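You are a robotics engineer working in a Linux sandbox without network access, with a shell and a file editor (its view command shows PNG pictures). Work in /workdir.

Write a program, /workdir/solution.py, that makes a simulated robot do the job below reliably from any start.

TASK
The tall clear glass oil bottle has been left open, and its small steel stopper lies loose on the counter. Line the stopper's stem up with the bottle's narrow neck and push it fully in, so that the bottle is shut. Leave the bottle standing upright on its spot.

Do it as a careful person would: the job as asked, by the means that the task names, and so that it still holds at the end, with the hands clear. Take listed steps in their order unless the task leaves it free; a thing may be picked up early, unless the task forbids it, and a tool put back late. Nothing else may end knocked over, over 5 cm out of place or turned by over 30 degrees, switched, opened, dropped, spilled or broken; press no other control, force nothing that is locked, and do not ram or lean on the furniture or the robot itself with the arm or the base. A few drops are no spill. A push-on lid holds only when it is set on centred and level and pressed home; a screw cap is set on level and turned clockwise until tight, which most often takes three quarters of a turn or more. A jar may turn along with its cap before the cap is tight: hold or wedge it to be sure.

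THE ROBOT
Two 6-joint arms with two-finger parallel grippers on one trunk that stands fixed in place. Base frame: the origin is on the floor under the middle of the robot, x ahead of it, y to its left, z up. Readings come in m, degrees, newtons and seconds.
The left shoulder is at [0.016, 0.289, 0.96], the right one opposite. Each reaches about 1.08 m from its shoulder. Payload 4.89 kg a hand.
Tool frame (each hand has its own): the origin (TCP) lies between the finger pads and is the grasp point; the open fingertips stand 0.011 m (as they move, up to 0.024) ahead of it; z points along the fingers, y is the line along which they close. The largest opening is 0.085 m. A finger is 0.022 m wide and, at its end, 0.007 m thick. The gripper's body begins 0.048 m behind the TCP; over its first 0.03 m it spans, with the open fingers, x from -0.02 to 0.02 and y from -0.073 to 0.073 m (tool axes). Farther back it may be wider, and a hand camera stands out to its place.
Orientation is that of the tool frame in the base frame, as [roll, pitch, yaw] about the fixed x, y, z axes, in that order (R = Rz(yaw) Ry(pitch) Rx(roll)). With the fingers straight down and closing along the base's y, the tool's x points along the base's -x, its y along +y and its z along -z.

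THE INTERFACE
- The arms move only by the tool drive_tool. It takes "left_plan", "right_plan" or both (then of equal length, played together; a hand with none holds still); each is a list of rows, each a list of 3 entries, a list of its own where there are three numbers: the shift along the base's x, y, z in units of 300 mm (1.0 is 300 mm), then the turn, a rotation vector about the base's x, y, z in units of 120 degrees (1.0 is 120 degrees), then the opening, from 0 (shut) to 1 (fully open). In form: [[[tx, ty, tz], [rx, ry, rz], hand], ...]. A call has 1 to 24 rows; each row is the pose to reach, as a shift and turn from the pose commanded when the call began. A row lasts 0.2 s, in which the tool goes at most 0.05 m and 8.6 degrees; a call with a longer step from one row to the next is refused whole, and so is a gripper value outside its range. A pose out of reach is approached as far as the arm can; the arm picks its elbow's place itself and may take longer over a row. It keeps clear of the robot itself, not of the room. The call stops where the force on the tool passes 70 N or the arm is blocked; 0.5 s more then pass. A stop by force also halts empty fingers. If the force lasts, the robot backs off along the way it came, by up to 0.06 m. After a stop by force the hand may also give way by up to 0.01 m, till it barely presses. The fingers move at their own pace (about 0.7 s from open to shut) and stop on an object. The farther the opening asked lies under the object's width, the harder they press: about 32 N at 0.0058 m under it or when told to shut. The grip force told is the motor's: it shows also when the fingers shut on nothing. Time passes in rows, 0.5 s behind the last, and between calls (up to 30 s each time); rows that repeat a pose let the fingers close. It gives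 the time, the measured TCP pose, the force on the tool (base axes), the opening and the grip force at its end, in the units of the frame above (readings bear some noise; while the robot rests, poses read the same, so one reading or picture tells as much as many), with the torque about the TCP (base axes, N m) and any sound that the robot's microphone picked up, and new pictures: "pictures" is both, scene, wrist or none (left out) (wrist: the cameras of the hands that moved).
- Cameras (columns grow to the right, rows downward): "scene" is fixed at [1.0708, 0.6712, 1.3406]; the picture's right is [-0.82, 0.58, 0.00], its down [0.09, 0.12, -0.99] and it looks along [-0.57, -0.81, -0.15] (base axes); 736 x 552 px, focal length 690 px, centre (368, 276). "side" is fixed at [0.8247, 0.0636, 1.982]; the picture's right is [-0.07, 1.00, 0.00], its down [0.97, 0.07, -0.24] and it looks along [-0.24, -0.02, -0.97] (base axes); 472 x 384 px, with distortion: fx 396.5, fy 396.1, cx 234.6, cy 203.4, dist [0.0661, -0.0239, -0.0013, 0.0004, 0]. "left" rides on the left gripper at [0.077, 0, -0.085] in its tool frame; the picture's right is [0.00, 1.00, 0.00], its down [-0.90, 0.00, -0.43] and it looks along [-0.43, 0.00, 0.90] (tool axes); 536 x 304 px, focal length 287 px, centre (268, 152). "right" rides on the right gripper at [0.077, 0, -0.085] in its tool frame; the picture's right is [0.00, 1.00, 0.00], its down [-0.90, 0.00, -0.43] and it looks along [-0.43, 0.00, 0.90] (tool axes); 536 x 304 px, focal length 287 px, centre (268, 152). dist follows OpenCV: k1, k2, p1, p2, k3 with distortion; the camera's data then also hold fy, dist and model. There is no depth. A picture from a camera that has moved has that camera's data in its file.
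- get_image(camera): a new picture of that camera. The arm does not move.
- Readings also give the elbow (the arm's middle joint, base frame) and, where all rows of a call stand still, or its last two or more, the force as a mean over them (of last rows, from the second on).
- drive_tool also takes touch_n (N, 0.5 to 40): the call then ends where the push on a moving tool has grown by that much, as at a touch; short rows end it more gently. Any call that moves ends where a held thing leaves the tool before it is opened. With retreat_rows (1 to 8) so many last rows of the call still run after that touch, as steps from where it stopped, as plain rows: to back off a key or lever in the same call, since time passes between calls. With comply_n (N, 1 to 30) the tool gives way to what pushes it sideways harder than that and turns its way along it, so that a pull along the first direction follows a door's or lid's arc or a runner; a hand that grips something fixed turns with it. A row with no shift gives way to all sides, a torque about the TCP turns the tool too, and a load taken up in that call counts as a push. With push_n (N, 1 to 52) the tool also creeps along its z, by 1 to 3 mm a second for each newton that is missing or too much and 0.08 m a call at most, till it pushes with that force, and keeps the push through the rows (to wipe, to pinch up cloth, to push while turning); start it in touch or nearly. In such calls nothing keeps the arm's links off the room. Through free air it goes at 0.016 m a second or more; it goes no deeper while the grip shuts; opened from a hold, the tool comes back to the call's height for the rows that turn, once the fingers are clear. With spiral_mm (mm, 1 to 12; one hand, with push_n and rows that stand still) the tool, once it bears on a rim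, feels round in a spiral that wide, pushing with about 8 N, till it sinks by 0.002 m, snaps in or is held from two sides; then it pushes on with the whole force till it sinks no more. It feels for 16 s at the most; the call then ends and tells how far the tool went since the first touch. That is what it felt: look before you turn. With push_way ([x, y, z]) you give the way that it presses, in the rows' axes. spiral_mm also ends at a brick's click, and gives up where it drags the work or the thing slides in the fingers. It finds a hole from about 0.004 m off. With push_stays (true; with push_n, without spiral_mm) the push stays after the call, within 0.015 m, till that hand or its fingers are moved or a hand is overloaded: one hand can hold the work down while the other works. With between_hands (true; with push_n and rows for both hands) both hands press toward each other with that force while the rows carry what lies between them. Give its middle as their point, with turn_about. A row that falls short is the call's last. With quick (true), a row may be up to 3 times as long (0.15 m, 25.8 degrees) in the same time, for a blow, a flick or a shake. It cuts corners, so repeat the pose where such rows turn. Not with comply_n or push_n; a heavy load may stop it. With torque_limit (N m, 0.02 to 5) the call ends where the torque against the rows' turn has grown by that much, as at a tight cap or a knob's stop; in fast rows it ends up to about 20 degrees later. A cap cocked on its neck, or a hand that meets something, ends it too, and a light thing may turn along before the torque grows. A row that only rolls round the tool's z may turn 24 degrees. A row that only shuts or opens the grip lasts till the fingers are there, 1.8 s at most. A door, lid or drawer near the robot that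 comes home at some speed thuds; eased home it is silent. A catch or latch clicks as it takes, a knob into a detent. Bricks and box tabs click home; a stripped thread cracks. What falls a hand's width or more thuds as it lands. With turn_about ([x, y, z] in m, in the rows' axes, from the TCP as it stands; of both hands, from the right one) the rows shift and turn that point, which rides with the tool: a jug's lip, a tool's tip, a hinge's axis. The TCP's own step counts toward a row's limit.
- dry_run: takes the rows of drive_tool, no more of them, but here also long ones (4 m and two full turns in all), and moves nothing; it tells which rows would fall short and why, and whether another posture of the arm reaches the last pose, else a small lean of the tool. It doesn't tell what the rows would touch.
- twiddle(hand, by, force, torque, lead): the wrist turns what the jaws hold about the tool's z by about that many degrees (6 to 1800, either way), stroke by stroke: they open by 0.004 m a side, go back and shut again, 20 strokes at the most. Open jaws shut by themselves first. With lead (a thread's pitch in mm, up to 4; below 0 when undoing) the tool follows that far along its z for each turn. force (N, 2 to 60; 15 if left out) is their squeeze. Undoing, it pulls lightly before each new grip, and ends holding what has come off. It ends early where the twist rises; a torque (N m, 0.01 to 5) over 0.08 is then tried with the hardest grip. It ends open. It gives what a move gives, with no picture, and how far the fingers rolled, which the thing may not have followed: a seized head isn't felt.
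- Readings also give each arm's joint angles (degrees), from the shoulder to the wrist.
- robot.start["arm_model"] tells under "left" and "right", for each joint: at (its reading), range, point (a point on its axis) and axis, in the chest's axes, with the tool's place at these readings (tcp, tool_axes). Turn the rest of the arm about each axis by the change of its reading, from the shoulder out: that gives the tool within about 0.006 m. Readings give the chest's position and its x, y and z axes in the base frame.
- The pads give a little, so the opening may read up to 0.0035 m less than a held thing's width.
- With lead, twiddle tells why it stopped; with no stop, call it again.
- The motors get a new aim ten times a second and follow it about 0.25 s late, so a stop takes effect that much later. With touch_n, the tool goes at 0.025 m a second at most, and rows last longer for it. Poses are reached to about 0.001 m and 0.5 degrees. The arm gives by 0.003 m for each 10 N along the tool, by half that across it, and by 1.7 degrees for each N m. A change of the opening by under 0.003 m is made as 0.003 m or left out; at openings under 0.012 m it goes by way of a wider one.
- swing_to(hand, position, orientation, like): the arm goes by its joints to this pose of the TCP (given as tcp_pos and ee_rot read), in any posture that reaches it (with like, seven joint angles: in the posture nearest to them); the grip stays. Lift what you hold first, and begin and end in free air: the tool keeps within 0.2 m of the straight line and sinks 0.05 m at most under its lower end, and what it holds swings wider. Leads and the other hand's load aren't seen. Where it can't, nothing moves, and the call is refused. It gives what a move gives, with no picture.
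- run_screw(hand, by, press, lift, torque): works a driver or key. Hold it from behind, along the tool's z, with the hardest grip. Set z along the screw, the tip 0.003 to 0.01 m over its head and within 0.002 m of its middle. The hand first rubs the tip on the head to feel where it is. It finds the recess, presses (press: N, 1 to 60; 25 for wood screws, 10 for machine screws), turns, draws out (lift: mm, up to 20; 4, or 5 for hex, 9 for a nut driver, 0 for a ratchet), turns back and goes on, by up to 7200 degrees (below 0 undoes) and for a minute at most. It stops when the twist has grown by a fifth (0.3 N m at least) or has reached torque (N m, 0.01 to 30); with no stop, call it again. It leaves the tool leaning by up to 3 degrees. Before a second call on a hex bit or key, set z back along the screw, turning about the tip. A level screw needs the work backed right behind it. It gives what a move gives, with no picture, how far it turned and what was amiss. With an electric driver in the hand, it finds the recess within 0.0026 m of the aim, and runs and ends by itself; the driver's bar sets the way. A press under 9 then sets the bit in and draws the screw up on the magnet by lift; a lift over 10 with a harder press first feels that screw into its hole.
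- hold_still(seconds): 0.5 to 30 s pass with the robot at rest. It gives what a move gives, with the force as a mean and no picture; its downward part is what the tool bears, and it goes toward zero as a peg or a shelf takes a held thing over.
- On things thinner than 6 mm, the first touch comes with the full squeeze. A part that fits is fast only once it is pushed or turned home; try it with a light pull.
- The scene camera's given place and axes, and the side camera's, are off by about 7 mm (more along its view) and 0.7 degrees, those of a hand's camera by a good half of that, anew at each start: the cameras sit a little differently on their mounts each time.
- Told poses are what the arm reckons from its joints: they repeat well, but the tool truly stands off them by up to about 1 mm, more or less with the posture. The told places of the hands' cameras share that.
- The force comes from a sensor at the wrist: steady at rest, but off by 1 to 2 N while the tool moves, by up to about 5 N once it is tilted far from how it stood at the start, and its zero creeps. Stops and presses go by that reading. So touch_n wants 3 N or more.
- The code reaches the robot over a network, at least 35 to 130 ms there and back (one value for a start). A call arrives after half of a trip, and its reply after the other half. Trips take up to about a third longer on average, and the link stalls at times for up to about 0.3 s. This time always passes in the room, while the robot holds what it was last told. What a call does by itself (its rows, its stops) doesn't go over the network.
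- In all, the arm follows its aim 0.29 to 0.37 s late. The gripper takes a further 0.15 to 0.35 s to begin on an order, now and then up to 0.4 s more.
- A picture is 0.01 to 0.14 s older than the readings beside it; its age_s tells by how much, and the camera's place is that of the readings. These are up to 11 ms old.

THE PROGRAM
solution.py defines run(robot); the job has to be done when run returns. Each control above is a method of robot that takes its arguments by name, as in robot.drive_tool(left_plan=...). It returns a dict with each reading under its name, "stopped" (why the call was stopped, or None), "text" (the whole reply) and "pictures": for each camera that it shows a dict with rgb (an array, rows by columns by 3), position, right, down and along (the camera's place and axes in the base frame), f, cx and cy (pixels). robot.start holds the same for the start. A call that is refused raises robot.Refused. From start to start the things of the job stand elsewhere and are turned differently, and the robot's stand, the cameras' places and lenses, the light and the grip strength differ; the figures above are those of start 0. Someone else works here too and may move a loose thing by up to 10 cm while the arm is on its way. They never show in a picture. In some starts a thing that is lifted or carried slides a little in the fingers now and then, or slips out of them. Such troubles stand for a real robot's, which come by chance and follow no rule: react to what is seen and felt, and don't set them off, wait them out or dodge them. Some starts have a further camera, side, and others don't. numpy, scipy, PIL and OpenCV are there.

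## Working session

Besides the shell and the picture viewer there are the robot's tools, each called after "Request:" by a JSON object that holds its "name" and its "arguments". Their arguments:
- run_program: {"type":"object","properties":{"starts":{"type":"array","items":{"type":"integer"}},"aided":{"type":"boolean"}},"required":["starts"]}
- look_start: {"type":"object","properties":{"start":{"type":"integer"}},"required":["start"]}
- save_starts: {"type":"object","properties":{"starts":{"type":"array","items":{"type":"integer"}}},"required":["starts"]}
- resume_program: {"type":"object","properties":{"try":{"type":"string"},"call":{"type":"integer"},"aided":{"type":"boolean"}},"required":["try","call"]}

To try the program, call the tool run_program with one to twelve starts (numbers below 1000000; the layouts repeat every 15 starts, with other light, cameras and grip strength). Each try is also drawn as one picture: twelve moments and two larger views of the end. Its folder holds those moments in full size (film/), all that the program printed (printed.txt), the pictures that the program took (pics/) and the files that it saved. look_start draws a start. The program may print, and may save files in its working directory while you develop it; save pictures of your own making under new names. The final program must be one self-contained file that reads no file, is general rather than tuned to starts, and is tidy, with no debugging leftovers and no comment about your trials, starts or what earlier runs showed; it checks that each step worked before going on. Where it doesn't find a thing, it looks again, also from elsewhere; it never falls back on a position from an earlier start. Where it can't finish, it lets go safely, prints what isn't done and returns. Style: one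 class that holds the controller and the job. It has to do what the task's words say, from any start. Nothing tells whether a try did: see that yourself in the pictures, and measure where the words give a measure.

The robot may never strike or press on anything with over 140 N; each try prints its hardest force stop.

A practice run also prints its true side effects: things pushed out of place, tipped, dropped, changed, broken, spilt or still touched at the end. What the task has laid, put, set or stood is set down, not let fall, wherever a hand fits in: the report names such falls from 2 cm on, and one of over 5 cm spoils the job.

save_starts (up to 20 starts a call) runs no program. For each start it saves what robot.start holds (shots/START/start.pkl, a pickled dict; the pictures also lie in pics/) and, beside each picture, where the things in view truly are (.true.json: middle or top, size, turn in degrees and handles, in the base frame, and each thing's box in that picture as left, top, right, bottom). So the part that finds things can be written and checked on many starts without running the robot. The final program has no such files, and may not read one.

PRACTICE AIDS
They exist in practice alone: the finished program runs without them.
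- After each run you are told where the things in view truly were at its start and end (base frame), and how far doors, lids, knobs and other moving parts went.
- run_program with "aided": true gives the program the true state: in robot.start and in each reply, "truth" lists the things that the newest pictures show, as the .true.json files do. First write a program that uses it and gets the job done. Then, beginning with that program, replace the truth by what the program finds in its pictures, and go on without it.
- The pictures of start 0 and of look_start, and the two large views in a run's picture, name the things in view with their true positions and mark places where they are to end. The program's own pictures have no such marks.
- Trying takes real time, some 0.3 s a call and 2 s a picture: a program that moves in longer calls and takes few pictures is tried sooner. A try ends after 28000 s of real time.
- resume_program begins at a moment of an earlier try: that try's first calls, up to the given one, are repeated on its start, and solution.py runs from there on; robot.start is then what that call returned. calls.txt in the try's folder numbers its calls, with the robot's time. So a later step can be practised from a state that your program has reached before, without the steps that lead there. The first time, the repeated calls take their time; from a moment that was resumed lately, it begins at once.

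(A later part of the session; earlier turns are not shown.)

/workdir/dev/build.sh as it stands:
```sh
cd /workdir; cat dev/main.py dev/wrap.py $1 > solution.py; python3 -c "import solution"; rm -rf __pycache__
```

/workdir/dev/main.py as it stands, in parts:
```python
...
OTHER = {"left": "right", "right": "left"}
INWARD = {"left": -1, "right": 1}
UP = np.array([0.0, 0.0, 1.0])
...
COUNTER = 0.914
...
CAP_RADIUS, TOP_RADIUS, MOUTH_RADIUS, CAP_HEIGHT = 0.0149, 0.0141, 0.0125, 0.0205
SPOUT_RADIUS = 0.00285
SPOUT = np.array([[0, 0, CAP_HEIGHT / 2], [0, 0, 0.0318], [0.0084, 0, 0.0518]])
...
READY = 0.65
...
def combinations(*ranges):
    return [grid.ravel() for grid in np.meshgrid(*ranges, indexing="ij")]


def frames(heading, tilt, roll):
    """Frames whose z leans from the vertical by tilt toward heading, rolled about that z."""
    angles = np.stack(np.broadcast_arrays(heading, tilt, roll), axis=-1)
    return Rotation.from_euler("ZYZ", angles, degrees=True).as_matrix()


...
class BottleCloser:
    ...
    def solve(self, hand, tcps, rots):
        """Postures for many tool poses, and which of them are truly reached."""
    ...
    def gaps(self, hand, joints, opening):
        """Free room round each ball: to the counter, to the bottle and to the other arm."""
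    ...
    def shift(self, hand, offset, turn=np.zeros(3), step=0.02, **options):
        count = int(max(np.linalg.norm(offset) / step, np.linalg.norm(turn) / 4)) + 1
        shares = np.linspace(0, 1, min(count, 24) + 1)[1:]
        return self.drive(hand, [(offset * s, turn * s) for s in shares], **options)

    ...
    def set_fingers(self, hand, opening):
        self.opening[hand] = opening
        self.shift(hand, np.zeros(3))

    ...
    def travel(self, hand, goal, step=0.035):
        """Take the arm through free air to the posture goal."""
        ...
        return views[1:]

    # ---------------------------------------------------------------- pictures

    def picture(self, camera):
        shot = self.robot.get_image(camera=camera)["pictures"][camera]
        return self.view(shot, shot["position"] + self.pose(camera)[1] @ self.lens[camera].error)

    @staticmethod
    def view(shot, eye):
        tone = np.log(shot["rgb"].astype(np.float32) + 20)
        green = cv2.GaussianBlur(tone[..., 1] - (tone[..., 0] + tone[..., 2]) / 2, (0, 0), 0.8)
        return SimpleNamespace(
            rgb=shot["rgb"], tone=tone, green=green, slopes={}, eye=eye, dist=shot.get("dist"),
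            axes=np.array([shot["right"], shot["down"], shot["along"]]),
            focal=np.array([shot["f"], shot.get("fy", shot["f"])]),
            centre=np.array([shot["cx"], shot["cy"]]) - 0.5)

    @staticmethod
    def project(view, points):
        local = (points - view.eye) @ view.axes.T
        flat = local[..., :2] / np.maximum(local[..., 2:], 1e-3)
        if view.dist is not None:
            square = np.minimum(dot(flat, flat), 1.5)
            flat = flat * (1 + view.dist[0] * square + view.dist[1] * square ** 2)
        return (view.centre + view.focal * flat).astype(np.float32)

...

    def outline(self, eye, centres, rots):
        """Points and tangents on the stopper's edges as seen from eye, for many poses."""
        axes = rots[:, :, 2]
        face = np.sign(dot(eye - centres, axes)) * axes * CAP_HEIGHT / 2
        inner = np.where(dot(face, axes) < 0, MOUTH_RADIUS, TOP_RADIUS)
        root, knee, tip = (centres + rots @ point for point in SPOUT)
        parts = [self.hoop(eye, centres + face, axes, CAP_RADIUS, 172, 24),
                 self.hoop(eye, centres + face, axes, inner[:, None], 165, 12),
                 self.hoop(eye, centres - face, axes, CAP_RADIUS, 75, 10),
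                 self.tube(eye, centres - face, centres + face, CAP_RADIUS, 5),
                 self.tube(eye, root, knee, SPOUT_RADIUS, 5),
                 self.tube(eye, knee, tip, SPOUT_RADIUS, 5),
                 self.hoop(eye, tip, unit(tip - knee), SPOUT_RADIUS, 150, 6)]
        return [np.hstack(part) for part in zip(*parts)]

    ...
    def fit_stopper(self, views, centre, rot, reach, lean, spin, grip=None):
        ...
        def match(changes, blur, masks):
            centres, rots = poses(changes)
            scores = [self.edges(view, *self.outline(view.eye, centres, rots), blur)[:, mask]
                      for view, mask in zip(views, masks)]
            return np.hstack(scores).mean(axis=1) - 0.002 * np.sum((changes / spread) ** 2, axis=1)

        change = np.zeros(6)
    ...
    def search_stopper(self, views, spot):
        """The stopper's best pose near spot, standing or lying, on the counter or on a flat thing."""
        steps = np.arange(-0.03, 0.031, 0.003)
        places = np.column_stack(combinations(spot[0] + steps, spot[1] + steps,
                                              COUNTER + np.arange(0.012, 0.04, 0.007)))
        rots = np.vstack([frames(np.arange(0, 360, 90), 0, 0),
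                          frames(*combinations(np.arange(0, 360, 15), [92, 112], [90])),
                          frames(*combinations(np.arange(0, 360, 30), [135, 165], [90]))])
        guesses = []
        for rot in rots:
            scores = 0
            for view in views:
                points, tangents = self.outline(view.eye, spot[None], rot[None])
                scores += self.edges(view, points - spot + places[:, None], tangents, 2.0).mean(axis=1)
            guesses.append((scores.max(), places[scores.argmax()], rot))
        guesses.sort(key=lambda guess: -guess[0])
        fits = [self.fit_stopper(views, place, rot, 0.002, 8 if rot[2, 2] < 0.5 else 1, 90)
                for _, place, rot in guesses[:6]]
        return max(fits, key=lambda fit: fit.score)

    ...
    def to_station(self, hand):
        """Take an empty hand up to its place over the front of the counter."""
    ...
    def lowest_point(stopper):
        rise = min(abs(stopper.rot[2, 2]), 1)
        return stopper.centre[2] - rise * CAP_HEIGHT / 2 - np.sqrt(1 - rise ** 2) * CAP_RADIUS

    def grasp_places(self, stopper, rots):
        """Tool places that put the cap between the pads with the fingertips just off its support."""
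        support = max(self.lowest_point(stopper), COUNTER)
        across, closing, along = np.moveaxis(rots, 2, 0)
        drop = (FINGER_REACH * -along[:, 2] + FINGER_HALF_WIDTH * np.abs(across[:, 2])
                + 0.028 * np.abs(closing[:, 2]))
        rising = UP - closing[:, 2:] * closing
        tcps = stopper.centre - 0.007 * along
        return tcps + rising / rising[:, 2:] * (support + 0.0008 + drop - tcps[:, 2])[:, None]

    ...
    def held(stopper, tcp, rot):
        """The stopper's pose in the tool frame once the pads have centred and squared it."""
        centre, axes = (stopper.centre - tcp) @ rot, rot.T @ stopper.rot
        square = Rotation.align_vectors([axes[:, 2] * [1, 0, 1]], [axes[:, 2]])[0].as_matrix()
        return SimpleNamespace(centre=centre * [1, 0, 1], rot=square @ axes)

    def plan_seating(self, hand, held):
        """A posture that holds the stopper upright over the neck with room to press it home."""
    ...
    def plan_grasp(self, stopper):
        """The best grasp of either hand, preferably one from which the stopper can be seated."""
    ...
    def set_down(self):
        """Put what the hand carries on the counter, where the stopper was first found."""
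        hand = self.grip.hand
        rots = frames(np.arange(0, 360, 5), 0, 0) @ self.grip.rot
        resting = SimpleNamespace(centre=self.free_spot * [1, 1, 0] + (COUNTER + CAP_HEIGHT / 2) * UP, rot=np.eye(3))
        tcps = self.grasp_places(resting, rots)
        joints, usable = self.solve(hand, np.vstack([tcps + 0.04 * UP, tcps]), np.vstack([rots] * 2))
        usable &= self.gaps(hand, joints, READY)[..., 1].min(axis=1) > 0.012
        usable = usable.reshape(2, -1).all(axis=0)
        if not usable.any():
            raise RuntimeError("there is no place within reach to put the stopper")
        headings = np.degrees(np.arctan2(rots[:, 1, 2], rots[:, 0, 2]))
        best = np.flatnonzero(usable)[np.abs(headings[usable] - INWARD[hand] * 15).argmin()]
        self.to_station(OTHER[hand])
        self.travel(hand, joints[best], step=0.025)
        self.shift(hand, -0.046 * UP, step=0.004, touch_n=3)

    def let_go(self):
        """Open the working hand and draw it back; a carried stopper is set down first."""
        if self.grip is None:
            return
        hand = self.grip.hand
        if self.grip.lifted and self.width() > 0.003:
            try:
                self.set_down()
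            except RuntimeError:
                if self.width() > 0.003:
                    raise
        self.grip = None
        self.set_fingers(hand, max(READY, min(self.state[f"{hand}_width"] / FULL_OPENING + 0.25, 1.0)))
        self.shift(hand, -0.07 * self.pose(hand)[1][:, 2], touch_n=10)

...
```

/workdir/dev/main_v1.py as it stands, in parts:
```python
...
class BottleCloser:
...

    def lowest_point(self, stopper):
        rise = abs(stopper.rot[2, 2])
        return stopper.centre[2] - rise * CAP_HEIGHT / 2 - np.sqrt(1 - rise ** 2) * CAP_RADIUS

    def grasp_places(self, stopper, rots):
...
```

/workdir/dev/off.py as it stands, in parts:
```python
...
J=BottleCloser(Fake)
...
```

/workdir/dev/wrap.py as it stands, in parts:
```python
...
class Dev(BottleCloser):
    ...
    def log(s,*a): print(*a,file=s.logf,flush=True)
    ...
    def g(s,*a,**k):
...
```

Request:
{"name": "run_program", "arguments": {"starts": [0,5,7,45,20,27], "aided": true}}

```text
start 0: the program ran to its end; ended at 93 s after 43 calls; force stops 0; side effects: none; picture: runs/016_start0/film.png
truly, at the start (base frame, m): glass oil bottle middle [0.887, 0.124, 1.048], turned 52.0 degrees
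truly, at the end (base frame, m): glass oil bottle middle [0.887, 0.124, 1.048], turned 52.0 degrees; oil bottle stopper middle [0.887, 0.124, 1.197], turned -94.0 degrees
truly, parts that move: kitchen scale tare button slides from 0 (shut) to 2 (open) mm: -0 at the start, -0 to -0 on the way, -0 at the end; cutlery drawer slides from 0 (shut) to 420 (open) mm: 0 at the start, 0 to 0 on the way, 0 at the end; linen drawer slides from 0 (shut) to 420 (open) mm: 0 at the start, 0 to 0 on the way, 0 at the end
The bottle is shut.

start 5: the program ran to its end; ended at 101 s after 47 calls; force stops 0; side effects: none; picture: runs/016_start5/film.png
truly, at the start (base frame, m): glass oil bottle middle [0.874, 0.131, 1.048], turned 130.0 degrees
truly, at the end (base frame, m): glass oil bottle middle [0.874, 0.131, 1.048], turned 130.0 degrees; oil bottle stopper middle [0.874, 0.131, 1.197], turned -95.0 degrees
truly, parts that move: kitchen scale tare button slides from 0 (shut) to 2 (open) mm: -0 at the start, -0 to -0 on the way, -0 at the end; cutlery drawer slides from 0 (shut) to 420 (open) mm: 0 at the start, 0 to 0 on the way, 0 at the end
The bottle is shut.

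start 7: the program ran to its end; ended at 82 s after 37 calls; force stops 0; side effects: none; picture: runs/016_start7/film.png
truly, at the start (base frame, m): glass oil bottle middle [0.892, 0.182, 1.048], turned -16.0 degrees
truly, at the end (base frame, m): glass oil bottle middle [0.892, 0.182, 1.048], turned -15.0 degrees; oil bottle stopper middle [0.892, 0.182, 1.197], turned -95.0 degrees
truly, parts that move: kitchen scale tare button slides from 0 (shut) to 2 (open) mm: -0 at the start, -0 to -0 on the way, -0 at the end; cutlery drawer slides from 0 (shut) to 420 (open) mm: 0 at the start, 0 to 0 on the way, 0 at the end; linen drawer slides from 0 (shut) to 420 (open) mm: 0 at the start, 0 to 0 on the way, 0 at the end
The bottle is shut.

start 45: the program ran to its end; ended at 97 s after 46 calls; force stops 0; side effects: none; picture: runs/016_start45/film.png
truly, at the start (base frame, m): glass oil bottle middle [0.887, 0.124, 1.048], turned 52.0 degrees
truly, at the end (base frame, m): glass oil bottle middle [0.887, 0.124, 1.048], turned 52.0 degrees; oil bottle stopper middle [0.887, 0.124, 1.197], turned -95.0 degrees
truly, parts that move: kitchen scale tare button slides from 0 (shut) to 2 (open) mm: -0 at the start, -0 to -0 on the way, -0 at the end; cutlery drawer slides from 0 (shut) to 420 (open) mm: 0 at the start, 0 to 0 on the way, 0 at the end
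The bottle is shut.

start 20: the program ran to its end; ended at 145 s after 62 calls; force stops 0; side effects: none; picture: runs/016_start20/film.png
truly, at the start (base frame, m): glass oil bottle middle [0.874, 0.131, 1.048], turned 130.0 degrees
truly, at the end (base frame, m): glass oil bottle middle [0.874, 0.131, 1.048], turned 130.0 degrees; oil bottle stopper middle [0.874, 0.131, 1.197], turned -43.0 degrees
truly, parts that move: kitchen scale tare button slides from 0 (shut) to 2 (open) mm: -0 at the start, -0 to -0 on the way, -0 at the end; cutlery drawer slides from 0 (shut) to 420 (open) mm: 0 at the start, 0 to 0 on the way, 0 at the end; linen drawer slides from 0 (shut) to 420 (open) mm: 0 at the start, 0 to 0 on the way, 0 at the end
Trying again: the stopper can't be stood on the neck from this grasp.
Trying again: the left arm was stopped in row 14 (left hand): the held thing left the tool; the commanded pose is now the measured one.
The bottle is shut.

start 27: the program ran to its end; ended at 83 s after 39 calls; force stops 0; side effects: none; picture: runs/016_start27/film.png
truly, at the start (base frame, m): glass oil bottle middle [0.905, 0.188, 1.048], turned 83.0 degrees
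truly, at the end (base frame, m): glass oil bottle middle [0.905, 0.188, 1.048], turned 83.0 degrees; oil bottle stopper middle [0.905, 0.188, 1.197], turned -95.0 degrees
truly, parts that move: kitchen scale tare button slides from 0 (shut) to 2 (open) mm: -0 at the start, -0 to -0 on the way, -0 at the end; cutlery drawer slides from 0 (shut) to 420 (open) mm: 0 at the start, 0 to 0 on the way, 0 at the end
The bottle is shut.
```

```bash
cd /workdir; cut -c1-250 runs/016_start20/log.txt | grep -v "^fit_stopper" | sed -n 10,100p
```

```text
 drive left 13  10.8 [0.8252, -0.0691, 1.0116] [179.9, 14.7, 164.9] F [0.0, 0.4, 1.0] w 0.0853  
pic 4 left [ 0.738  -0.0426  1.0685] [ 0.6231 -0.1678 -0.7638] [([0.874, 0.131, 1.048], 130.0, 0), ([0.85, -0.07, 0.946], -90.0, 0)]
 drive left 24  16.5 [0.8238, -0.0262, 0.9938] [-179.9, -45.6, -60.1] F [1.0, -0.6, 0.2] w 0.0853  
pic 5 left [ 0.8207 -0.0234  1.1027] [ 0.1736 -0.2987 -0.9385] [([0.874, 0.131, 1.048], 130.0, 0), ([0.85, -0.07, 0.946], -90.0, 0)]
search_stopper ((v4 v5) [ 0.852 -0.076  0.929]) -> {centre=[ 0.8553 -0.0712  0.9204] rot=z[ 0.152 -0.133 -0.979] score=0.8339} [6.3s]
plan_grasp ({centre=[ 0.8553 -0.0712  0.9204] rot=z[ 0.152 -0.133 -0.979] score=0.8339}) -> {hand=left tcp=[ 0.8509 -0.0676  0.9376] rot=z[ 0.628 -0.527 -0.574] before=[ 17.  44.   0.  82. 179.  72. 167.] cost=60 skew=0.2595} [2.7s]
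 drive right 1  26.6 [0.6517, -0.2079, 1.3019] [179.8, 24.4, -142.2] F [0.2, -0.6, 0.0] w 0.0853  
 drive left 4  28.1 [0.8129, -0.0358, 0.9721] [179.9, -55.1, -40.0] F [1.2, -1.5, 0.8] w 0.0552  
pic 6 left [ 0.7958 -0.0232  1.0792] [ 0.3777 -0.3188 -0.8693] [([0.874, 0.131, 1.048], 130.0, 0), ([0.85, -0.07, 0.946], -90.0, 0)]
locate_again (left {centre=[ 0.8553 -0.0712  0.9204] rot=z[ 0.152 -0.133 -0.979] score=0.8339}) -> {centre=[ 0.8552 -0.0688  0.9289] rot=z[ 0.296 -0.202 -0.934] score=1.029} [0.2s]
 drive left 12 {'touch_n': 5} 31.5 [0.8516, -0.0657, 0.9376] [179.9, -54.9, -40.0] F [0.6, -0.7, 0.6] w 0.0552  
 drive left 1  33.6 [0.8517, -0.0653, 0.9376] [180.0, -55.0, -39.8] F [1.1, -0.9, 1.2] w 0.0288  
 drive left 3  34.9 [0.8514, -0.0652, 0.9672] [-180.0, -54.9, -39.8] F [0.7, -1.1, -0.1] w 0.0288  
pick ({centre=[ 0.8553 -0.0712  0.9204] rot=z[ 0.152 -0.133 -0.979] score=0.8339}) -> None [3.0s]
pic 7 right [ 0.5673 -0.2738  1.3511] [ 0.603   0.4701 -0.6445] [([0.874, 0.131, 1.048], 130.0, 0), ([0.853, -0.067, 0.975], -89.0, 0)]
carry RAISED the stopper can't be stood on the neck from this grasp
 drive right 1  35.9 [0.6524, -0.2088, 1.3011] [179.8, 24.4, -141.7] F [-0.1, -0.3, 0.0] w 0.0853  
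 drive left 20  39.9 [0.8504, -0.0692, 0.9742] [-128.2, -4.0, -122.2] F [1.0, -1.1, 0.0] w 0.0061 stopped in row 14 (left hand): the held thing left the tool; the comma 
set_down RAISED the left arm was stopped in row 14 (left hand): the held thing left the tool; the commanded pose is now the measured one
 drive right 1  40.8 [0.6515, -0.208, 1.301] [179.8, 24.4, -142.2] F [0.5, -0.7, 0.1] w 0.0853  
 drive left 22  46.6 [0.8497, -0.0646, 0.9798] [142.3, 35.6, 100.2] F [0.8, -1.1, 0.4] w 0.0061  
 drive left 22  51.7 [0.8481, -0.073, 0.9838] [178.4, -55.7, -9.0] F [-0.9, -5.9, 9.1] w 0.0061  
 drive left 12 {'touch_n': 3} 52.8 [0.8494, -0.0714, 0.9841] [179.5, -55.5, -9.7] F [0.5, -1.2, 1.4] w 0.0061 stopped in row 2 (left hand): the force on the tool changed by as much 
set_down () -> None [0.7s]
 drive left 1  54.3 [0.8496, -0.0696, 0.9835] [180.0, -55.0, -10.1] F [1.0, -1.2, 0.9] w 0.0548  
 drive left 4 {'touch_n': 10} 57.8 [0.793, -0.0603, 1.0238] [-180.0, -55.1, -10.1] F [1.5, -1.0, 0.8] w 0.0548  
 drive left 14  61.5 [0.7803, 0.0976, 1.1773] [144.5, -3.2, 70.4] F [0.6, -1.1, 0.7] w 0.0848  
 drive left 13  64.7 [0.6524, 0.2087, 1.3007] [180.0, 24.5, 142.2] F [0.9, -0.9, 0.0] w 0.0848  
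 drive right 1  65.7 [0.6515, -0.208, 1.301] [179.8, 24.4, -142.2] F [0.3, -1.0, 0.2] w 0.0853  
pic 8 left [0.5757 0.2727 1.3418] [ 0.6047 -0.471  -0.6424] [([0.874, 0.131, 1.048], 130.0, 0), ([0.854, -0.088, 0.946], -31.0, 0)]
pic 9 right [ 0.5673 -0.274   1.3503] [ 0.6033  0.47   -0.6443] [([0.874, 0.131, 1.048], 130.0, 0), ([0.854, -0.088, 0.946], -31.0, 0)]
find_bottle ((v8 v9)) -> ([0.8761 0.128  1.182 ] 0.7742) [0.4s]
likeliest_spot ((v8 v9) (v2 v3) ()) -> [ 0.856 -0.096  0.929] [0.1s]
 drive right 1  67.3 [0.6525, -0.2089, 1.3019] [179.8, 24.4, -142.2] F [0.3, -0.7, -0.2] w 0.0853  
 drive left 14  70.9 [0.8284, -0.0897, 1.0111] [179.6, 14.5, 164.5] F [0.7, -0.4, 0.4] w 0.0848  
pic 10 left [ 0.7415 -0.0628  1.0683] [ 0.6214 -0.1679 -0.7653] [([0.874, 0.131, 1.048], 130.0, 0), ([0.854, -0.088, 0.946], -31.0, 0)]
 drive left 24  77.2 [0.8337, -0.0317, 0.9839] [180.0, -55.5, -69.9] F [1.2, -0.9, 0.1] w 0.0848  
pic 11 left [ 0.8248 -0.0109  1.0902] [ 0.1719 -0.4717 -0.8648] [([0.874, 0.131, 1.048], 130.0, 0), ([0.854, -0.088, 0.946], -31.0, 0)]
search_stopper ((v10 v11) [ 0.856 -0.096  0.929]) -> {centre=[ 0.8574 -0.0884  0.9223] rot=z[-0.033 -0.005  0.999] score=0.8389} [6.7s]
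plan_grasp ({centre=[ 0.8574 -0.0884  0.9223] rot=z[-0.033 -0.005  0.999] score=0.8389}) -> {hand=left tcp=[ 0.853  -0.0847  0.9376] rot=z[ 0.628 -0.527 -0.574] before=[ 19.  45.   0.  80. 179.  73. 167.] cost=2.453 skew=1.432} [1.6s]
 drive right 1  86.5 [0.6519, -0.2079, 1.3008] [179.2, 24.4, -142.0] F [0.6, -0.7, 0.1] w 0.0853  
 drive left 6  88.5 [0.8161, -0.0525, 0.9715] [179.9, -55.2, -39.7] F [0.8, -1.1, 0.4] w 0.0548  
pic 12 left [ 0.7987 -0.0399  1.0787] [ 0.3806 -0.3199 -0.8676] [([0.874, 0.131, 1.048], 130.0, 0), ([0.854, -0.088, 0.946], -31.0, 0)]
locate_again (left {centre=[ 0.8574 -0.0884  0.9223] rot=z[-0.033 -0.005  0.999] score=0.8389}) -> {centre=[ 0.857  -0.0862  0.9247] rot=z[-0.031 -0.006  1.   ] score=0.8835} [0.2s]
 drive left 12 {'touch_n': 5} 91.8 [0.8523, -0.0831, 0.9376] [179.9, -55.0, -39.8] F [1.1, -0.5, 0.2] w 0.0548  
 drive left 1  93.9 [0.8524, -0.0829, 0.9378] [179.9, -55.1, -39.9] F [1.1, -0.6, 1.1] w 0.0292  
 drive left 3  95.2 [0.8526, -0.0831, 0.9682] [179.9, -55.1, -39.9] F [1.2, -1.1, 0.0] w 0.0292  
pick ({centre=[ 0.8574 -0.0884  0.9223] rot=z[-0.033 -0.005  0.999] score=0.8389}) -> None [1.8s]
pic 13 right [ 0.5683 -0.275   1.3504] [ 0.5953  0.4792 -0.6449] [([0.874, 0.131, 1.048], 130.0, 0), ([0.855, -0.087, 0.976], -31.0, 0)]
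 drive left 15  100.6 [0.8721, 0.131, 1.2292] [179.8, -53.8, -44.8] F [0.8, -0.8, 0.4] w 0.0292  
carry () -> None [0.8s]
 drive right 12  104.0 [0.8436, 0.059, 1.2109] [179.6, 76.4, -115.3] F [0.5, -1.0, -0.3] w 0.0853  
pic 14 right [ 0.7988 -0.0362  1.1572] [0.4135 0.8872 0.2049] [([0.874, 0.131, 1.048], 130.0, 0), ([0.873, 0.129, 1.239], -43.0, 0)]
 drive right 11  107.9 [0.7656, 0.1191, 1.204] [-179.3, 76.6, -174.3] F [1.3, -1.7, -0.3] w 0.0853  
pic 15 right [0.6618 0.11   1.1498] [0.9737 0.087  0.2107] [([0.874, 0.131, 1.048], 130.0, 0), ([0.873, 0.129, 1.239], -43.0, 0)]
fit_neck ((v14 v15) [0.8761 0.128  1.182 ]) -> ([0.8741 0.1311 1.1832] 2.32) [0.2s]
measure ((65 5)) -> None [2.4s]
line_up ((65 5)) -> None [2.4s]
 drive left 4 {'touch_n': 4} 111.7 [0.8727, 0.1335, 1.2103] [179.8, -53.8, -44.8] F [1.1, -1.3, 0.4] w 0.0292  
 drive left 1  112.6 [0.8735, 0.1328, 1.2068] [179.8, -53.8, -44.8] F [1.0, -0.6, 0.5] w 0.0292  
 drive left 6 {'touch_n': 4} 114.5 [0.8735, 0.1327, 1.1974] [179.8, -53.8, -44.8] F [1.2, -0.9, 0.8] w 0.0292  
feel_for_neck () -> True [0.0s]
 drive left 12 {'touch_n': 22.0} 117.7 [0.873, 0.1326, 1.1879] [-179.7, -54.1, -45.3] F [1.5, -1.4, 3.2] w 0.0292 stopped in row 12 (left hand): the force on the tool changed by as muc snap
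 drive left 1  118.6 [0.8732, 0.1325, 1.1879] [-179.9, -54.0, -45.2] F [1.7, -1.2, 3.1] w 0.0292  
press () -> None [0.0s]
 drive left 1  120.5 [0.8733, 0.1327, 1.1873] [-179.8, -54.0, -45.2] F [1.0, -1.1, 0.4] w 0.0556  
 drive left 4 {'touch_n': 10} 124.0 [0.8335, 0.173, 1.2283] [-179.8, -54.0, -45.2] F [1.5, -1.5, 0.0] w 0.0556  
 drive right 17  128.9 [0.8148, 0.0823, 1.1822] [79.4, 5.0, 129.8] F [0.2, -1.0, 0.2] w 0.0853  
pic 16 right [0.7004 0.0826 1.1598] [0.9467 0.2499 0.2032] [([0.874, 0.131, 1.048], 130.0, 0), ([0.874, 0.131, 1.197], -43.0, 0)]
 drive right 9  132.3 [0.838, 0.063, 1.2025] [98.9, 45.7, 159.7] F [0.4, -0.8, -0.2] w 0.0853  
pic 17 right [0.7473 0.0025 1.1582] [0.6856 0.6974 0.2088] [([0.874, 0.131, 1.048], 130.0, 0), ([0.874, 0.131, 1.197], -43.0, 0)]
stopper_on_neck () -> {centre=[0.8726 0.1282 1.1772] rot=z[-0.025 -0.057  0.998] score=0.9289 depth=0.01627} [3.1s]
 drive right 13  137.3 [0.652, -0.2086, 1.3013] [179.7, 24.6, -142.1] F [0.2, -0.9, -0.4] w 0.0853  
 drive left 15  141.0 [0.758, 0.1859, 1.2669] [-140.6, 0.2, -131.4] F [1.0, -1.0, 0.2] w 0.0853  
 drive left 15  144.7 [0.6527, 0.2085, 1.3014] [179.7, 24.4, 142.0] F [0.8, -0.9, -0.2] w 0.0853  
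```

View /workdir/runs/016_start20/film.png

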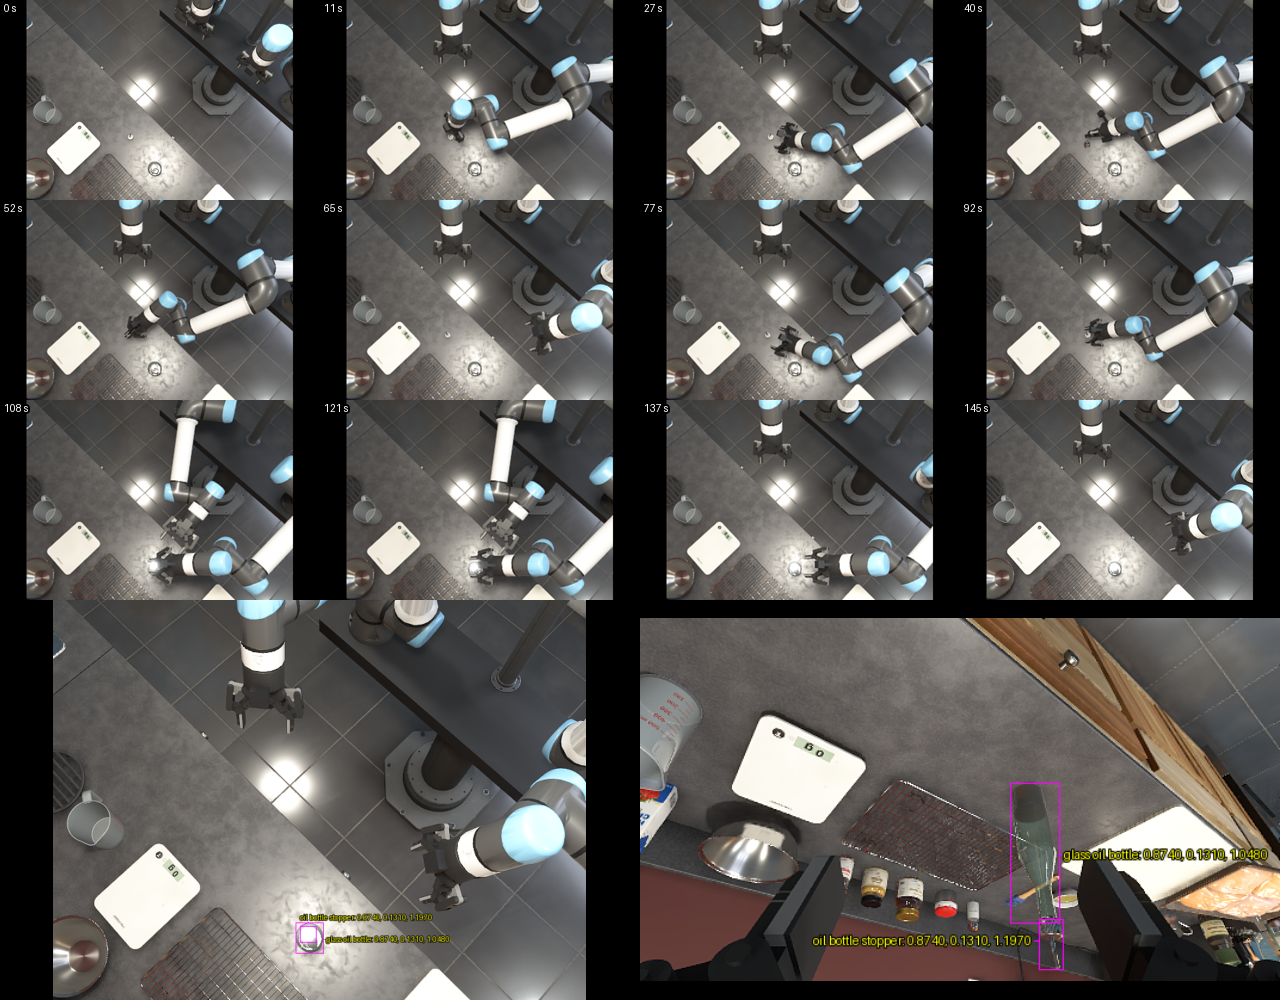

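```bash
cd /workdir; python3 - <<'E'
s=open('dev/main.py').read()
def rep(a,b,cnt=1):
    global s
    assert s.count(a)>=1,a
    s=s.replace(a,b,cnt)
def between(a,b,new):
    global s
    i=s.index(a); j=s.index(b,i) if b else len(s)
    s=s[:i]+new+s[j:]
rep("""            return np.hstack(scores).mean(axis=1) - 0.002 * np.sum((changes / spread) ** 2, axis=1)
""","""            sunk = np.maximum(COUNTER - 0.003 - centres[:, 2] + self.overhang(rots), 0)
            return np.hstack(scores).mean(axis=1) - 0.002 * np.sum((changes / spread) ** 2, axis=1) - 40 * sunk
""")
rep("""    def outline(self, eye, centres, rots):""","""    @staticmethod
    def cap_drop(rots):
        \"\"\"How far the cap's lowest point lies under its middle.\"\"\"
        rise = np.minimum(np.abs(rots[..., 2, 2]), 1)
        return rise * CAP_HEIGHT / 2 + np.sqrt(1 - rise ** 2) * CAP_RADIUS

    def overhang(self, rots):
        \"\"\"How far the lowest point of cap or spout lies under the cap's middle.\"\"\"
        return np.maximum(self.cap_drop(rots), SPOUT_RADIUS - rots[..., 2, :] @ SPOUT[-1])

    def outline(self, eye, centres, rots):""")
between("    @staticmethod\n    def lowest_point(","    def grasp_places(",'''    def lowest_point(self, stopper):
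        return stopper.centre[2] - self.cap_drop(stopper.rot)

''')
between("        steps = np.arange(-0.03, 0.031, 0.003)\n","            scores = 0\n",'''        steps = np.arange(-0.03, 0.031, 0.003)
        supports = np.column_stack(combinations(spot[0] + steps, spot[1] + steps,
                                                COUNTER + np.arange(0, 0.025, 0.006)))
        rots = np.vstack([frames(np.arange(0, 360, 90), 0, 0),
                          frames(*combinations(np.arange(0, 360, 15), [92, 112], [90])),
                          frames(*combinations(np.arange(0, 360, 30), [135], [90]))])
        guesses = []
        for rot in rots:
            places = supports + self.overhang(rot) * UP
''')
between("        joints, usable = self.solve(hand, np.vstack([tcps + 0.04 * UP","    def let_go(",'''        joints, usable = self.solve(hand, np.vstack([tcps + 0.07 * UP, tcps]), np.vstack([rots] * 2))
        usable &= self.gaps(hand, joints, READY)[..., 1].min(axis=1) > 0.012
        usable, joints = usable.reshape(2, -1).all(axis=0), joints[:len(rots)]
        if not usable.any():
            raise RuntimeError("there is no place within reach to put the stopper")
        headings = np.degrees(np.arctan2(rots[:, 1, 2], rots[:, 0, 2]))
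        cost = np.abs(headings - INWARD[hand] * 15) + 0.5 * np.abs(joints - self.joints(hand)).max(axis=1)
        self.to_station(OTHER[hand])
        self.travel(hand, joints[usable][cost[usable].argmin()], step=0.025)
        self.shift(hand, -0.076 * UP, step=0.004, touch_n=3)

''')
open('dev/main.py','w').write(s)
E
sh dev/build.sh; cat dev/t_plan.py | head -30
```

```text
from off import *
for s in range(15):
    tr=None
    for f in glob.glob(f'runs/00[67]_start{s}/p04*.pkl'): tr={t['name']:t for t in pickle.load(open(f,'rb'))[1]['truth']}
    J.lip=np.array(tr['glass oil bottle']['centre'])+[0,0,.134]; c=np.array(tr['oil bottle stopper']['centre']); c[2]=COUNTER+CAP_HEIGHT/2
    st=SimpleNamespace(centre=c,rot=np.eye(3)); t=time.time(); g=J.plan_grasp(st); z=g.rot[:,2]
    tcp=J.grasp_places(st,g.rot[None])[0]; q=J.plan_seating(g.hand,J.held(st,tcp,g.rot)); R=J.chain(g.hand,q[None])[1][0]
    print(s,c[:2],J.lip[:2],g.hand,round(np.degrees(np.arctan2(z[1],z[0]))),round(np.degrees(np.arcsin(-z[2]))),round(g.cost,1),J.gaps(g.hand,J.solve(g.hand,tcp[None],g.rot[None])[0],READY)[0,5:].min(0)*1e3,g.before.round(),'seat',round(np.degrees(np.arctan2(R[1,2],R[0,2]))),q.round(),round(time.time()-t,1))
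```

```bash
cd /workdir; cat > dev/t_cov.py <<'E'
from off import *
J.state=dict(J.state); J.state['left_joint angles']=[20,0,0,80,100,90,0]
J.lip=np.array([.90,.15,1.182])
tilt=float(sys.argv[1])
for x in (.80,.85,.90,.95,1.0,1.04,1.07):
    row=[]
    for y in (-.25,-.1,.05):
        o=''
        for hd in range(0,360,45):
            R=frames(hd+10,tilt,90); st=SimpleNamespace(centre=np.array([x,y,COUNTER+(.018 if x>.97 else 0)+J.cap_drop(R)]),rot=R)
            try: g=J.plan_grasp(st); seat=g.skew<22 and J.plan_seating(g.hand,J.held(st,g.tcp,g.rot)) is not None; c=g.hand[0].upper() if seat else g.hand[0]
            except RuntimeError: c='-'
            o+=c
        row.append(o)
    print(x,*row,flush=True)
E
(time python3 dev/t_cov.py 92 > /tmp/c92.txt) 2>&1 | grep real & python3 dev/t_cov.py 110 > /tmp/c110.txt; wait; paste /tmp/c92.txt /tmp/c110.txt
```

```text
real	5m10.918s
0.8 LRLLLRLR LLLLLLLL LLLLLLLL	0.8 RLLLLRRR LLLLLRLR LLLLLLLL
0.85 RRLLLRRR LRLLLRLL LLLLLLLL	0.85 RRLLLRRR LLLLLRRR LLLLLLLL
0.9 RRLLRRRR LRLLLRLL LLLLLLLL	0.9 rRLLRRRR lLLLLRRR lLLLLLRL
0.95 RRRRRRRR RRLLLRRR LLLLLLRL	0.95 rRRRRRRR lrLLLRRl lLLLLRRl
1.0 RRRRRRRR rRrLRRRR lrrLLRrl	1.0 rrRRRRRr rrRLRRRl lrrLLRRl
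1.04 rRRRRRRR rrrRRRrr rr-rrr-r	1.04 rrRRRRRr rrrRRRRr rr-rRRrr
1.07 rrrRRRrr rrrrrRrr --------	1.07 rrrRRRRr rrrRRRrr --------
```

```bash
cd /workdir; cat > dev/e9.py <<'E'
class Drop(Dev):
    dropped=False
    def carry(s):
        if s.dropped: return super().carry()
        s.dropped=True; h=s.grip.hand
        rng=np.random.default_rng(int(abs(s.robot.start['right_tcp_pos'][0]*1e4+s.robot.start['left_tcp_pos'][1]*1e5)))
        for _ in range(200):
            p=np.array([rng.uniform(.84,1.02),rng.uniform(-.2,.2),COUNTER+rng.uniform(.07,.12)])
            if np.linalg.norm((p-s.lip)[:2])<.07: continue
            R=frames(rng.uniform(-10,30),0,0)@s.grip.rot@frames(0,0,rng.choice([-1,1])*rng.uniform(40,90))
            q,ok=s.solve(h,p[None],R[None])
            if ok[0] and s.gaps(h,q,READY).min()>.02 and abs(q[0,6]-s.joints(h)[6])<130: break
        s.travel(h,q[0]); s.set_fingers(h,READY); s.grip.lifted=False
        raise RuntimeError('TEST drop')
    def picture(s,c):
        v=super().picture(c)
        if s.dropped==True and 'oil bottle stopper' in v.truth:
            t=v.truth['oil bottle stopper']; print('landed',t['centre'],t['tilt']); s.dropped=2
        return v
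def run(robot):
    d=Drop(robot)
    try: d.run()
    except Exception as e: d.log(traceback.format_exc()); print('EXC',repr(e)[:200])
E
sh dev/build.sh dev/e9.py
```

```text
(no output)
```

Request:
{"name": "run_program", "arguments": {"starts": [1,2,3,4,6,8,9,10], "aided": true}}

```text
start 1: the program ran to its end; ended at 440 s after 175 calls; force stops 0; side effects: oil bottle/cap on the floor; picture: runs/017_start1/film.png
truly, at the start (base frame, m): glass oil bottle middle [0.95, 0.02, 1.048], turned -42.0 degrees
truly, at the end (base frame, m): glass oil bottle middle [0.95, 0.02, 1.048], turned -42.0 degrees
truly, parts that move: cutlery drawer slides from 0 (shut) to 420 (open) mm: 0 at the start, 0 to 0 on the way, 0 at the end; kitchen scale tare button slides from 0 (shut) to 2 (open) mm: -0 at the start, -0 to -0 on the way, -0 at the end; dial turns from 0 (shut) to 355 (open) degrees: 0 at the start, 0 to 0 on the way, 0 at the end; mixing drawer slides from 0 (shut) to 420 (open) mm: 0 at the start, 0 to 0 on the way, 0 at the end
Trying again: TEST drop.
Looking with the other hand: the left camera can't get a view.
Trying again: the stopper is no longer where it lay.
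Trying again: the fingers shut on nothing.
Trying again: the fingers shut on nothing.
Trying again: the fingers shut on nothing.
Looking with the other hand: the left camera can't get a view.
Trying again: the stopper is no longer where it lay.
Trying again: the stopper is no longer where it lay.
Looking with the other hand: the left camera can't get a view.
Trying again: the fingers shut on nothing.
Trying again: the fingers shut on nothing.
Trying again: the stopper is no longer where it lay.
Not done: the stopper isn't seen to be home in the bottle.

start 2: the program ran to its end; ended at 188 s after 79 calls; force stops 0; side effects: none; picture: runs/017_start2/film.png
truly, at the start (base frame, m): glass oil bottle middle [0.877, 0.16, 1.048], turned 86.0 degrees
truly, at the end (base frame, m): glass oil bottle middle [0.877, 0.16, 1.048], turned 86.0 degrees; oil bottle stopper middle [0.877, 0.16, 1.197], turned -150.0 degrees
truly, parts that move: kitchen scale tare button slides from 0 (shut) to 2 (open) mm: -0 at the start, -0 to -0 on the way, -0 at the end; cutlery drawer slides from 0 (shut) to 420 (open) mm: 0 at the start, 0 to 0 on the way, 0 at the end; linen drawer slides from 0 (shut) to 420 (open) mm: 0 at the start, 0 to 0 on the way, 0 at the end
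Trying again: TEST drop.
landed [0.955, -0.06, 0.922] 116
Trying again: the bottle is no longer where it stood.
The bottle is shut.

start 3: the program ran to its end; ended at 451 s after 162 calls; force stops 0; side effects: none; picture: runs/017_start3/film.png
truly, at the start (base frame, m): glass oil bottle middle [0.915, 0.135, 1.048], turned 110.0 degrees
truly, at the end (base frame, m): glass oil bottle middle [0.915, 0.135, 1.048], turned 110.0 degrees
truly, parts that move: cutlery drawer slides from 0 (shut) to 420 (open) mm: 0 at the start, 0 to 0 on the way, 0 at the end; kitchen scale tare button slides from 0 (shut) to 2 (open) mm: -0 at the start, -0 to -0 on the way, -0 at the end; linen drawer slides from 0 (shut) to 420 (open) mm: 0 at the start, 0 to 0 on the way, 0 at the end; dial turns from 0 (shut) to 355 (open) degrees: 0 at the start, 0 to 0 on the way, 0 at the end
Trying again: TEST drop.
landed [1.088, -0.099, 0.936] 77
Trying again: the hand met something on its way to the stopper.
Trying again: the fingers shut on nothing.
Trying again: neither hand can reach the stopper.
Trying again: neither hand can reach the stopper.
Trying again: the fingers shut on nothing.
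Trying again: neither hand can reach the stopper.
Trying again: neither hand can reach the stopper.
Trying again: neither hand can reach the stopper.
Trying again: the fingers shut on nothing.
Not done: the stopper isn't seen to be home in the bottle.

start 4: the program ran to its end; ended at 492 s after 191 calls; force stops 0; side effects: jug was pushed out of place; picture: runs/017_start4/film.png
truly, at the start (base frame, m): glass oil bottle middle [0.923, 0.187, 1.048], turned -172.0 degrees
truly, at the end (base frame, m): glass oil bottle middle [0.923, 0.187, 1.048], turned -172.0 degrees
truly, parts that move: cutlery drawer slides from 0 (shut) to 420 (open) mm: 0 at the start, 0 to 0 on the way, 0 at the end; kitchen scale tare button slides from 0 (shut) to 2 (open) mm: -0 at the start, -0 to -0 on the way, -0 at the end; linen drawer slides from 0 (shut) to 420 (open) mm: 0 at the start, 0 to 0 on the way, 0 at the end; pantry drawer slides from 0 (shut) to 420 (open) mm: 0 at the start, 0 to 0 on the way, 0 at the end
Trying again: TEST drop.
landed [1.078, -0.121, 0.922] 115
Trying again: the hand met something on its way to the stopper.
Trying again: the hand met something on its way to the stopper.
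Trying again: the fingers shut on nothing.
Trying again: the fingers shut on nothing.
Looking with the other hand: the right arm fell short of its goal.
Trying again: row 1 steps farther than a row can; nothing moved.
Trying again: the fingers shut on nothing.
Trying again: the fingers shut on nothing.
Trying again: the fingers shut on nothing.
Trying again: the fingers shut on nothing.
Not done: the stopper isn't seen to be home in the bottle.

start 6: the program ran to its end; ended at 187 s after 83 calls; force stops 0; side effects: none; picture: runs/017_start6/film.png
truly, at the start (base frame, m): glass oil bottle middle [0.927, 0.078, 1.048], turned -116.0 degrees
truly, at the end (base frame, m): glass oil bottle middle [0.927, 0.078, 1.048], turned -116.0 degrees; oil bottle stopper middle [0.927, 0.078, 1.197], turned -125.0 degrees
truly, parts that move: cutlery drawer slides from 0 (shut) to 420 (open) mm: 0 at the start, 0 to 0 on the way, 0 at the end; kitchen scale tare button slides from 0 (shut) to 2 (open) mm: -0 at the start, -0 to -0 on the way, -0 at the end; linen drawer slides from 0 (shut) to 420 (open) mm: 0 at the start, 0 to 0 on the way, 0 at the end; pantry drawer slides from 0 (shut) to 420 (open) mm: 0 at the start, 0 to 0 on the way, 0 at the end
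Trying again: TEST drop.
landed [0.793, -0.239, 0.922] 116
Trying again: the stopper can't be stood on the neck from this grasp.
The bottle is shut.

start 8: the program ran to its end; ended at 494 s after 216 calls; force stops 0; side effects: none; picture: runs/017_start8/film.png
truly, at the start (base frame, m): glass oil bottle middle [0.868, 0.06, 1.048], turned 160.0 degrees
truly, at the end (base frame, m): glass oil bottle middle [0.868, 0.06, 1.048], turned 160.0 degrees; oil bottle stopper middle [0.869, -0.075, 0.922], turned -108.0 degrees
truly, parts that move: kitchen scale tare button slides from 0 (shut) to 2 (open) mm: -0 at the start, -0 to -0 on the way, -0 at the end; cutlery drawer slides from 0 (shut) to 420 (open) mm: 0 at the start, 0 to 0 on the way, 0 at the end; dial turns from 0 (shut) to 355 (open) degrees: 0 at the start, 0 to 0 on the way, 0 at the end; linen drawer slides from 0 (shut) to 420 (open) mm: 0 at the start, 0 to 0 on the way, 0 at the end
Trying again: TEST drop.
landed [0.95, 0.112, 0.922] 115
Trying again: the stopper can't be stood on the neck from this grasp.
Trying again: the stopper can't be stood on the neck from this grasp.
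Trying again: the stopper can't be stood on the neck from this grasp.
Trying again: the stopper can't be stood on the neck from this grasp.
Trying again: the stopper can't be stood on the neck from this grasp.
Trying again: the stopper can't be stood on the neck from this grasp.
Trying again: the stopper can't be stood on the neck from this grasp.
Trying again: the stopper can't be stood on the neck from this grasp.
Trying again: the stopper can't be stood on the neck from this grasp.
Not done: the stopper isn't seen to be home in the bottle.

start 9: the program ran to its end; ended at 168 s after 78 calls; force stops 0; side effects: oil bottle/cap is still touched; picture: runs/017_start9/film.png
truly, at the start (base frame, m): glass oil bottle middle [0.952, 0.051, 1.048], turned -59.0 degrees
truly, at the end (base frame, m): glass oil bottle middle [0.952, 0.051, 1.048], turned -60.0 degrees; oil bottle stopper middle [0.949, 0.048, 1.243], turned -133.0 degrees; cooling rack middle [1.155, 0.11, 0.923], turned -90.0 degrees; kitchen scale tare button middle [1.049, -0.285, 0.933], slid to -0.0 (shut 0.0, open 0.002); kitchen scale middle [1.135, -0.23, 0.923], turned -90.0 degrees
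truly, parts that move: cutlery drawer slides from 0 (shut) to 420 (open) mm: 0 at the start, 0 to 0 on the way, 0 at the end; kitchen scale tare button slides from 0 (shut) to 2 (open) mm: -0 at the start, -0 to -0 on the way, -0 at the end; linen drawer slides from 0 (shut) to 420 (open) mm: 0 at the start, 0 to 0 on the way, 0 at the end
Trying again: TEST drop.
landed [0.928, 0.123, 0.922] 116
Trying again: the stopper doesn't find the neck.
Trying again: there is no place within reach to put the stopper.
Trying again: there is no place within reach to put the stopper.
Trying again: there is no place within reach to put the stopper.
Trying again: there is no place within reach to put the stopper.
Trying again: there is no place within reach to put the stopper.
Trying again: there is no place within reach to put the stopper.
Trying again: there is no place within reach to put the stopper.
Trying again: there is no place within reach to put the stopper.
The hands aren't back at their stations: there is no place within reach to put the stopper.
Not done: the stopper isn't seen to be home in the bottle.

start 10: the program ran to its end; ended at 161 s after 65 calls; force stops 0; side effects: none; picture: runs/017_start10/film.png
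truly, at the start (base frame, m): glass oil bottle middle [0.933, 0.002, 1.048], turned 110.0 degrees
truly, at the end (base frame, m): glass oil bottle middle [0.933, 0.002, 1.048], turned 110.0 degrees; oil bottle stopper middle [0.933, 0.002, 1.197], turned 14.0 degrees
truly, parts that move: cutlery drawer slides from 0 (shut) to 420 (open) mm: 0 at the start, 0 to 0 on the way, 0 at the end; kitchen scale tare button slides from 0 (shut) to 2 (open) mm: -0 at the start, -0 to -0 on the way, -0 at the end
Trying again: TEST drop.
landed [0.828, -0.113, 0.929] 90
The bottle is shut.
```

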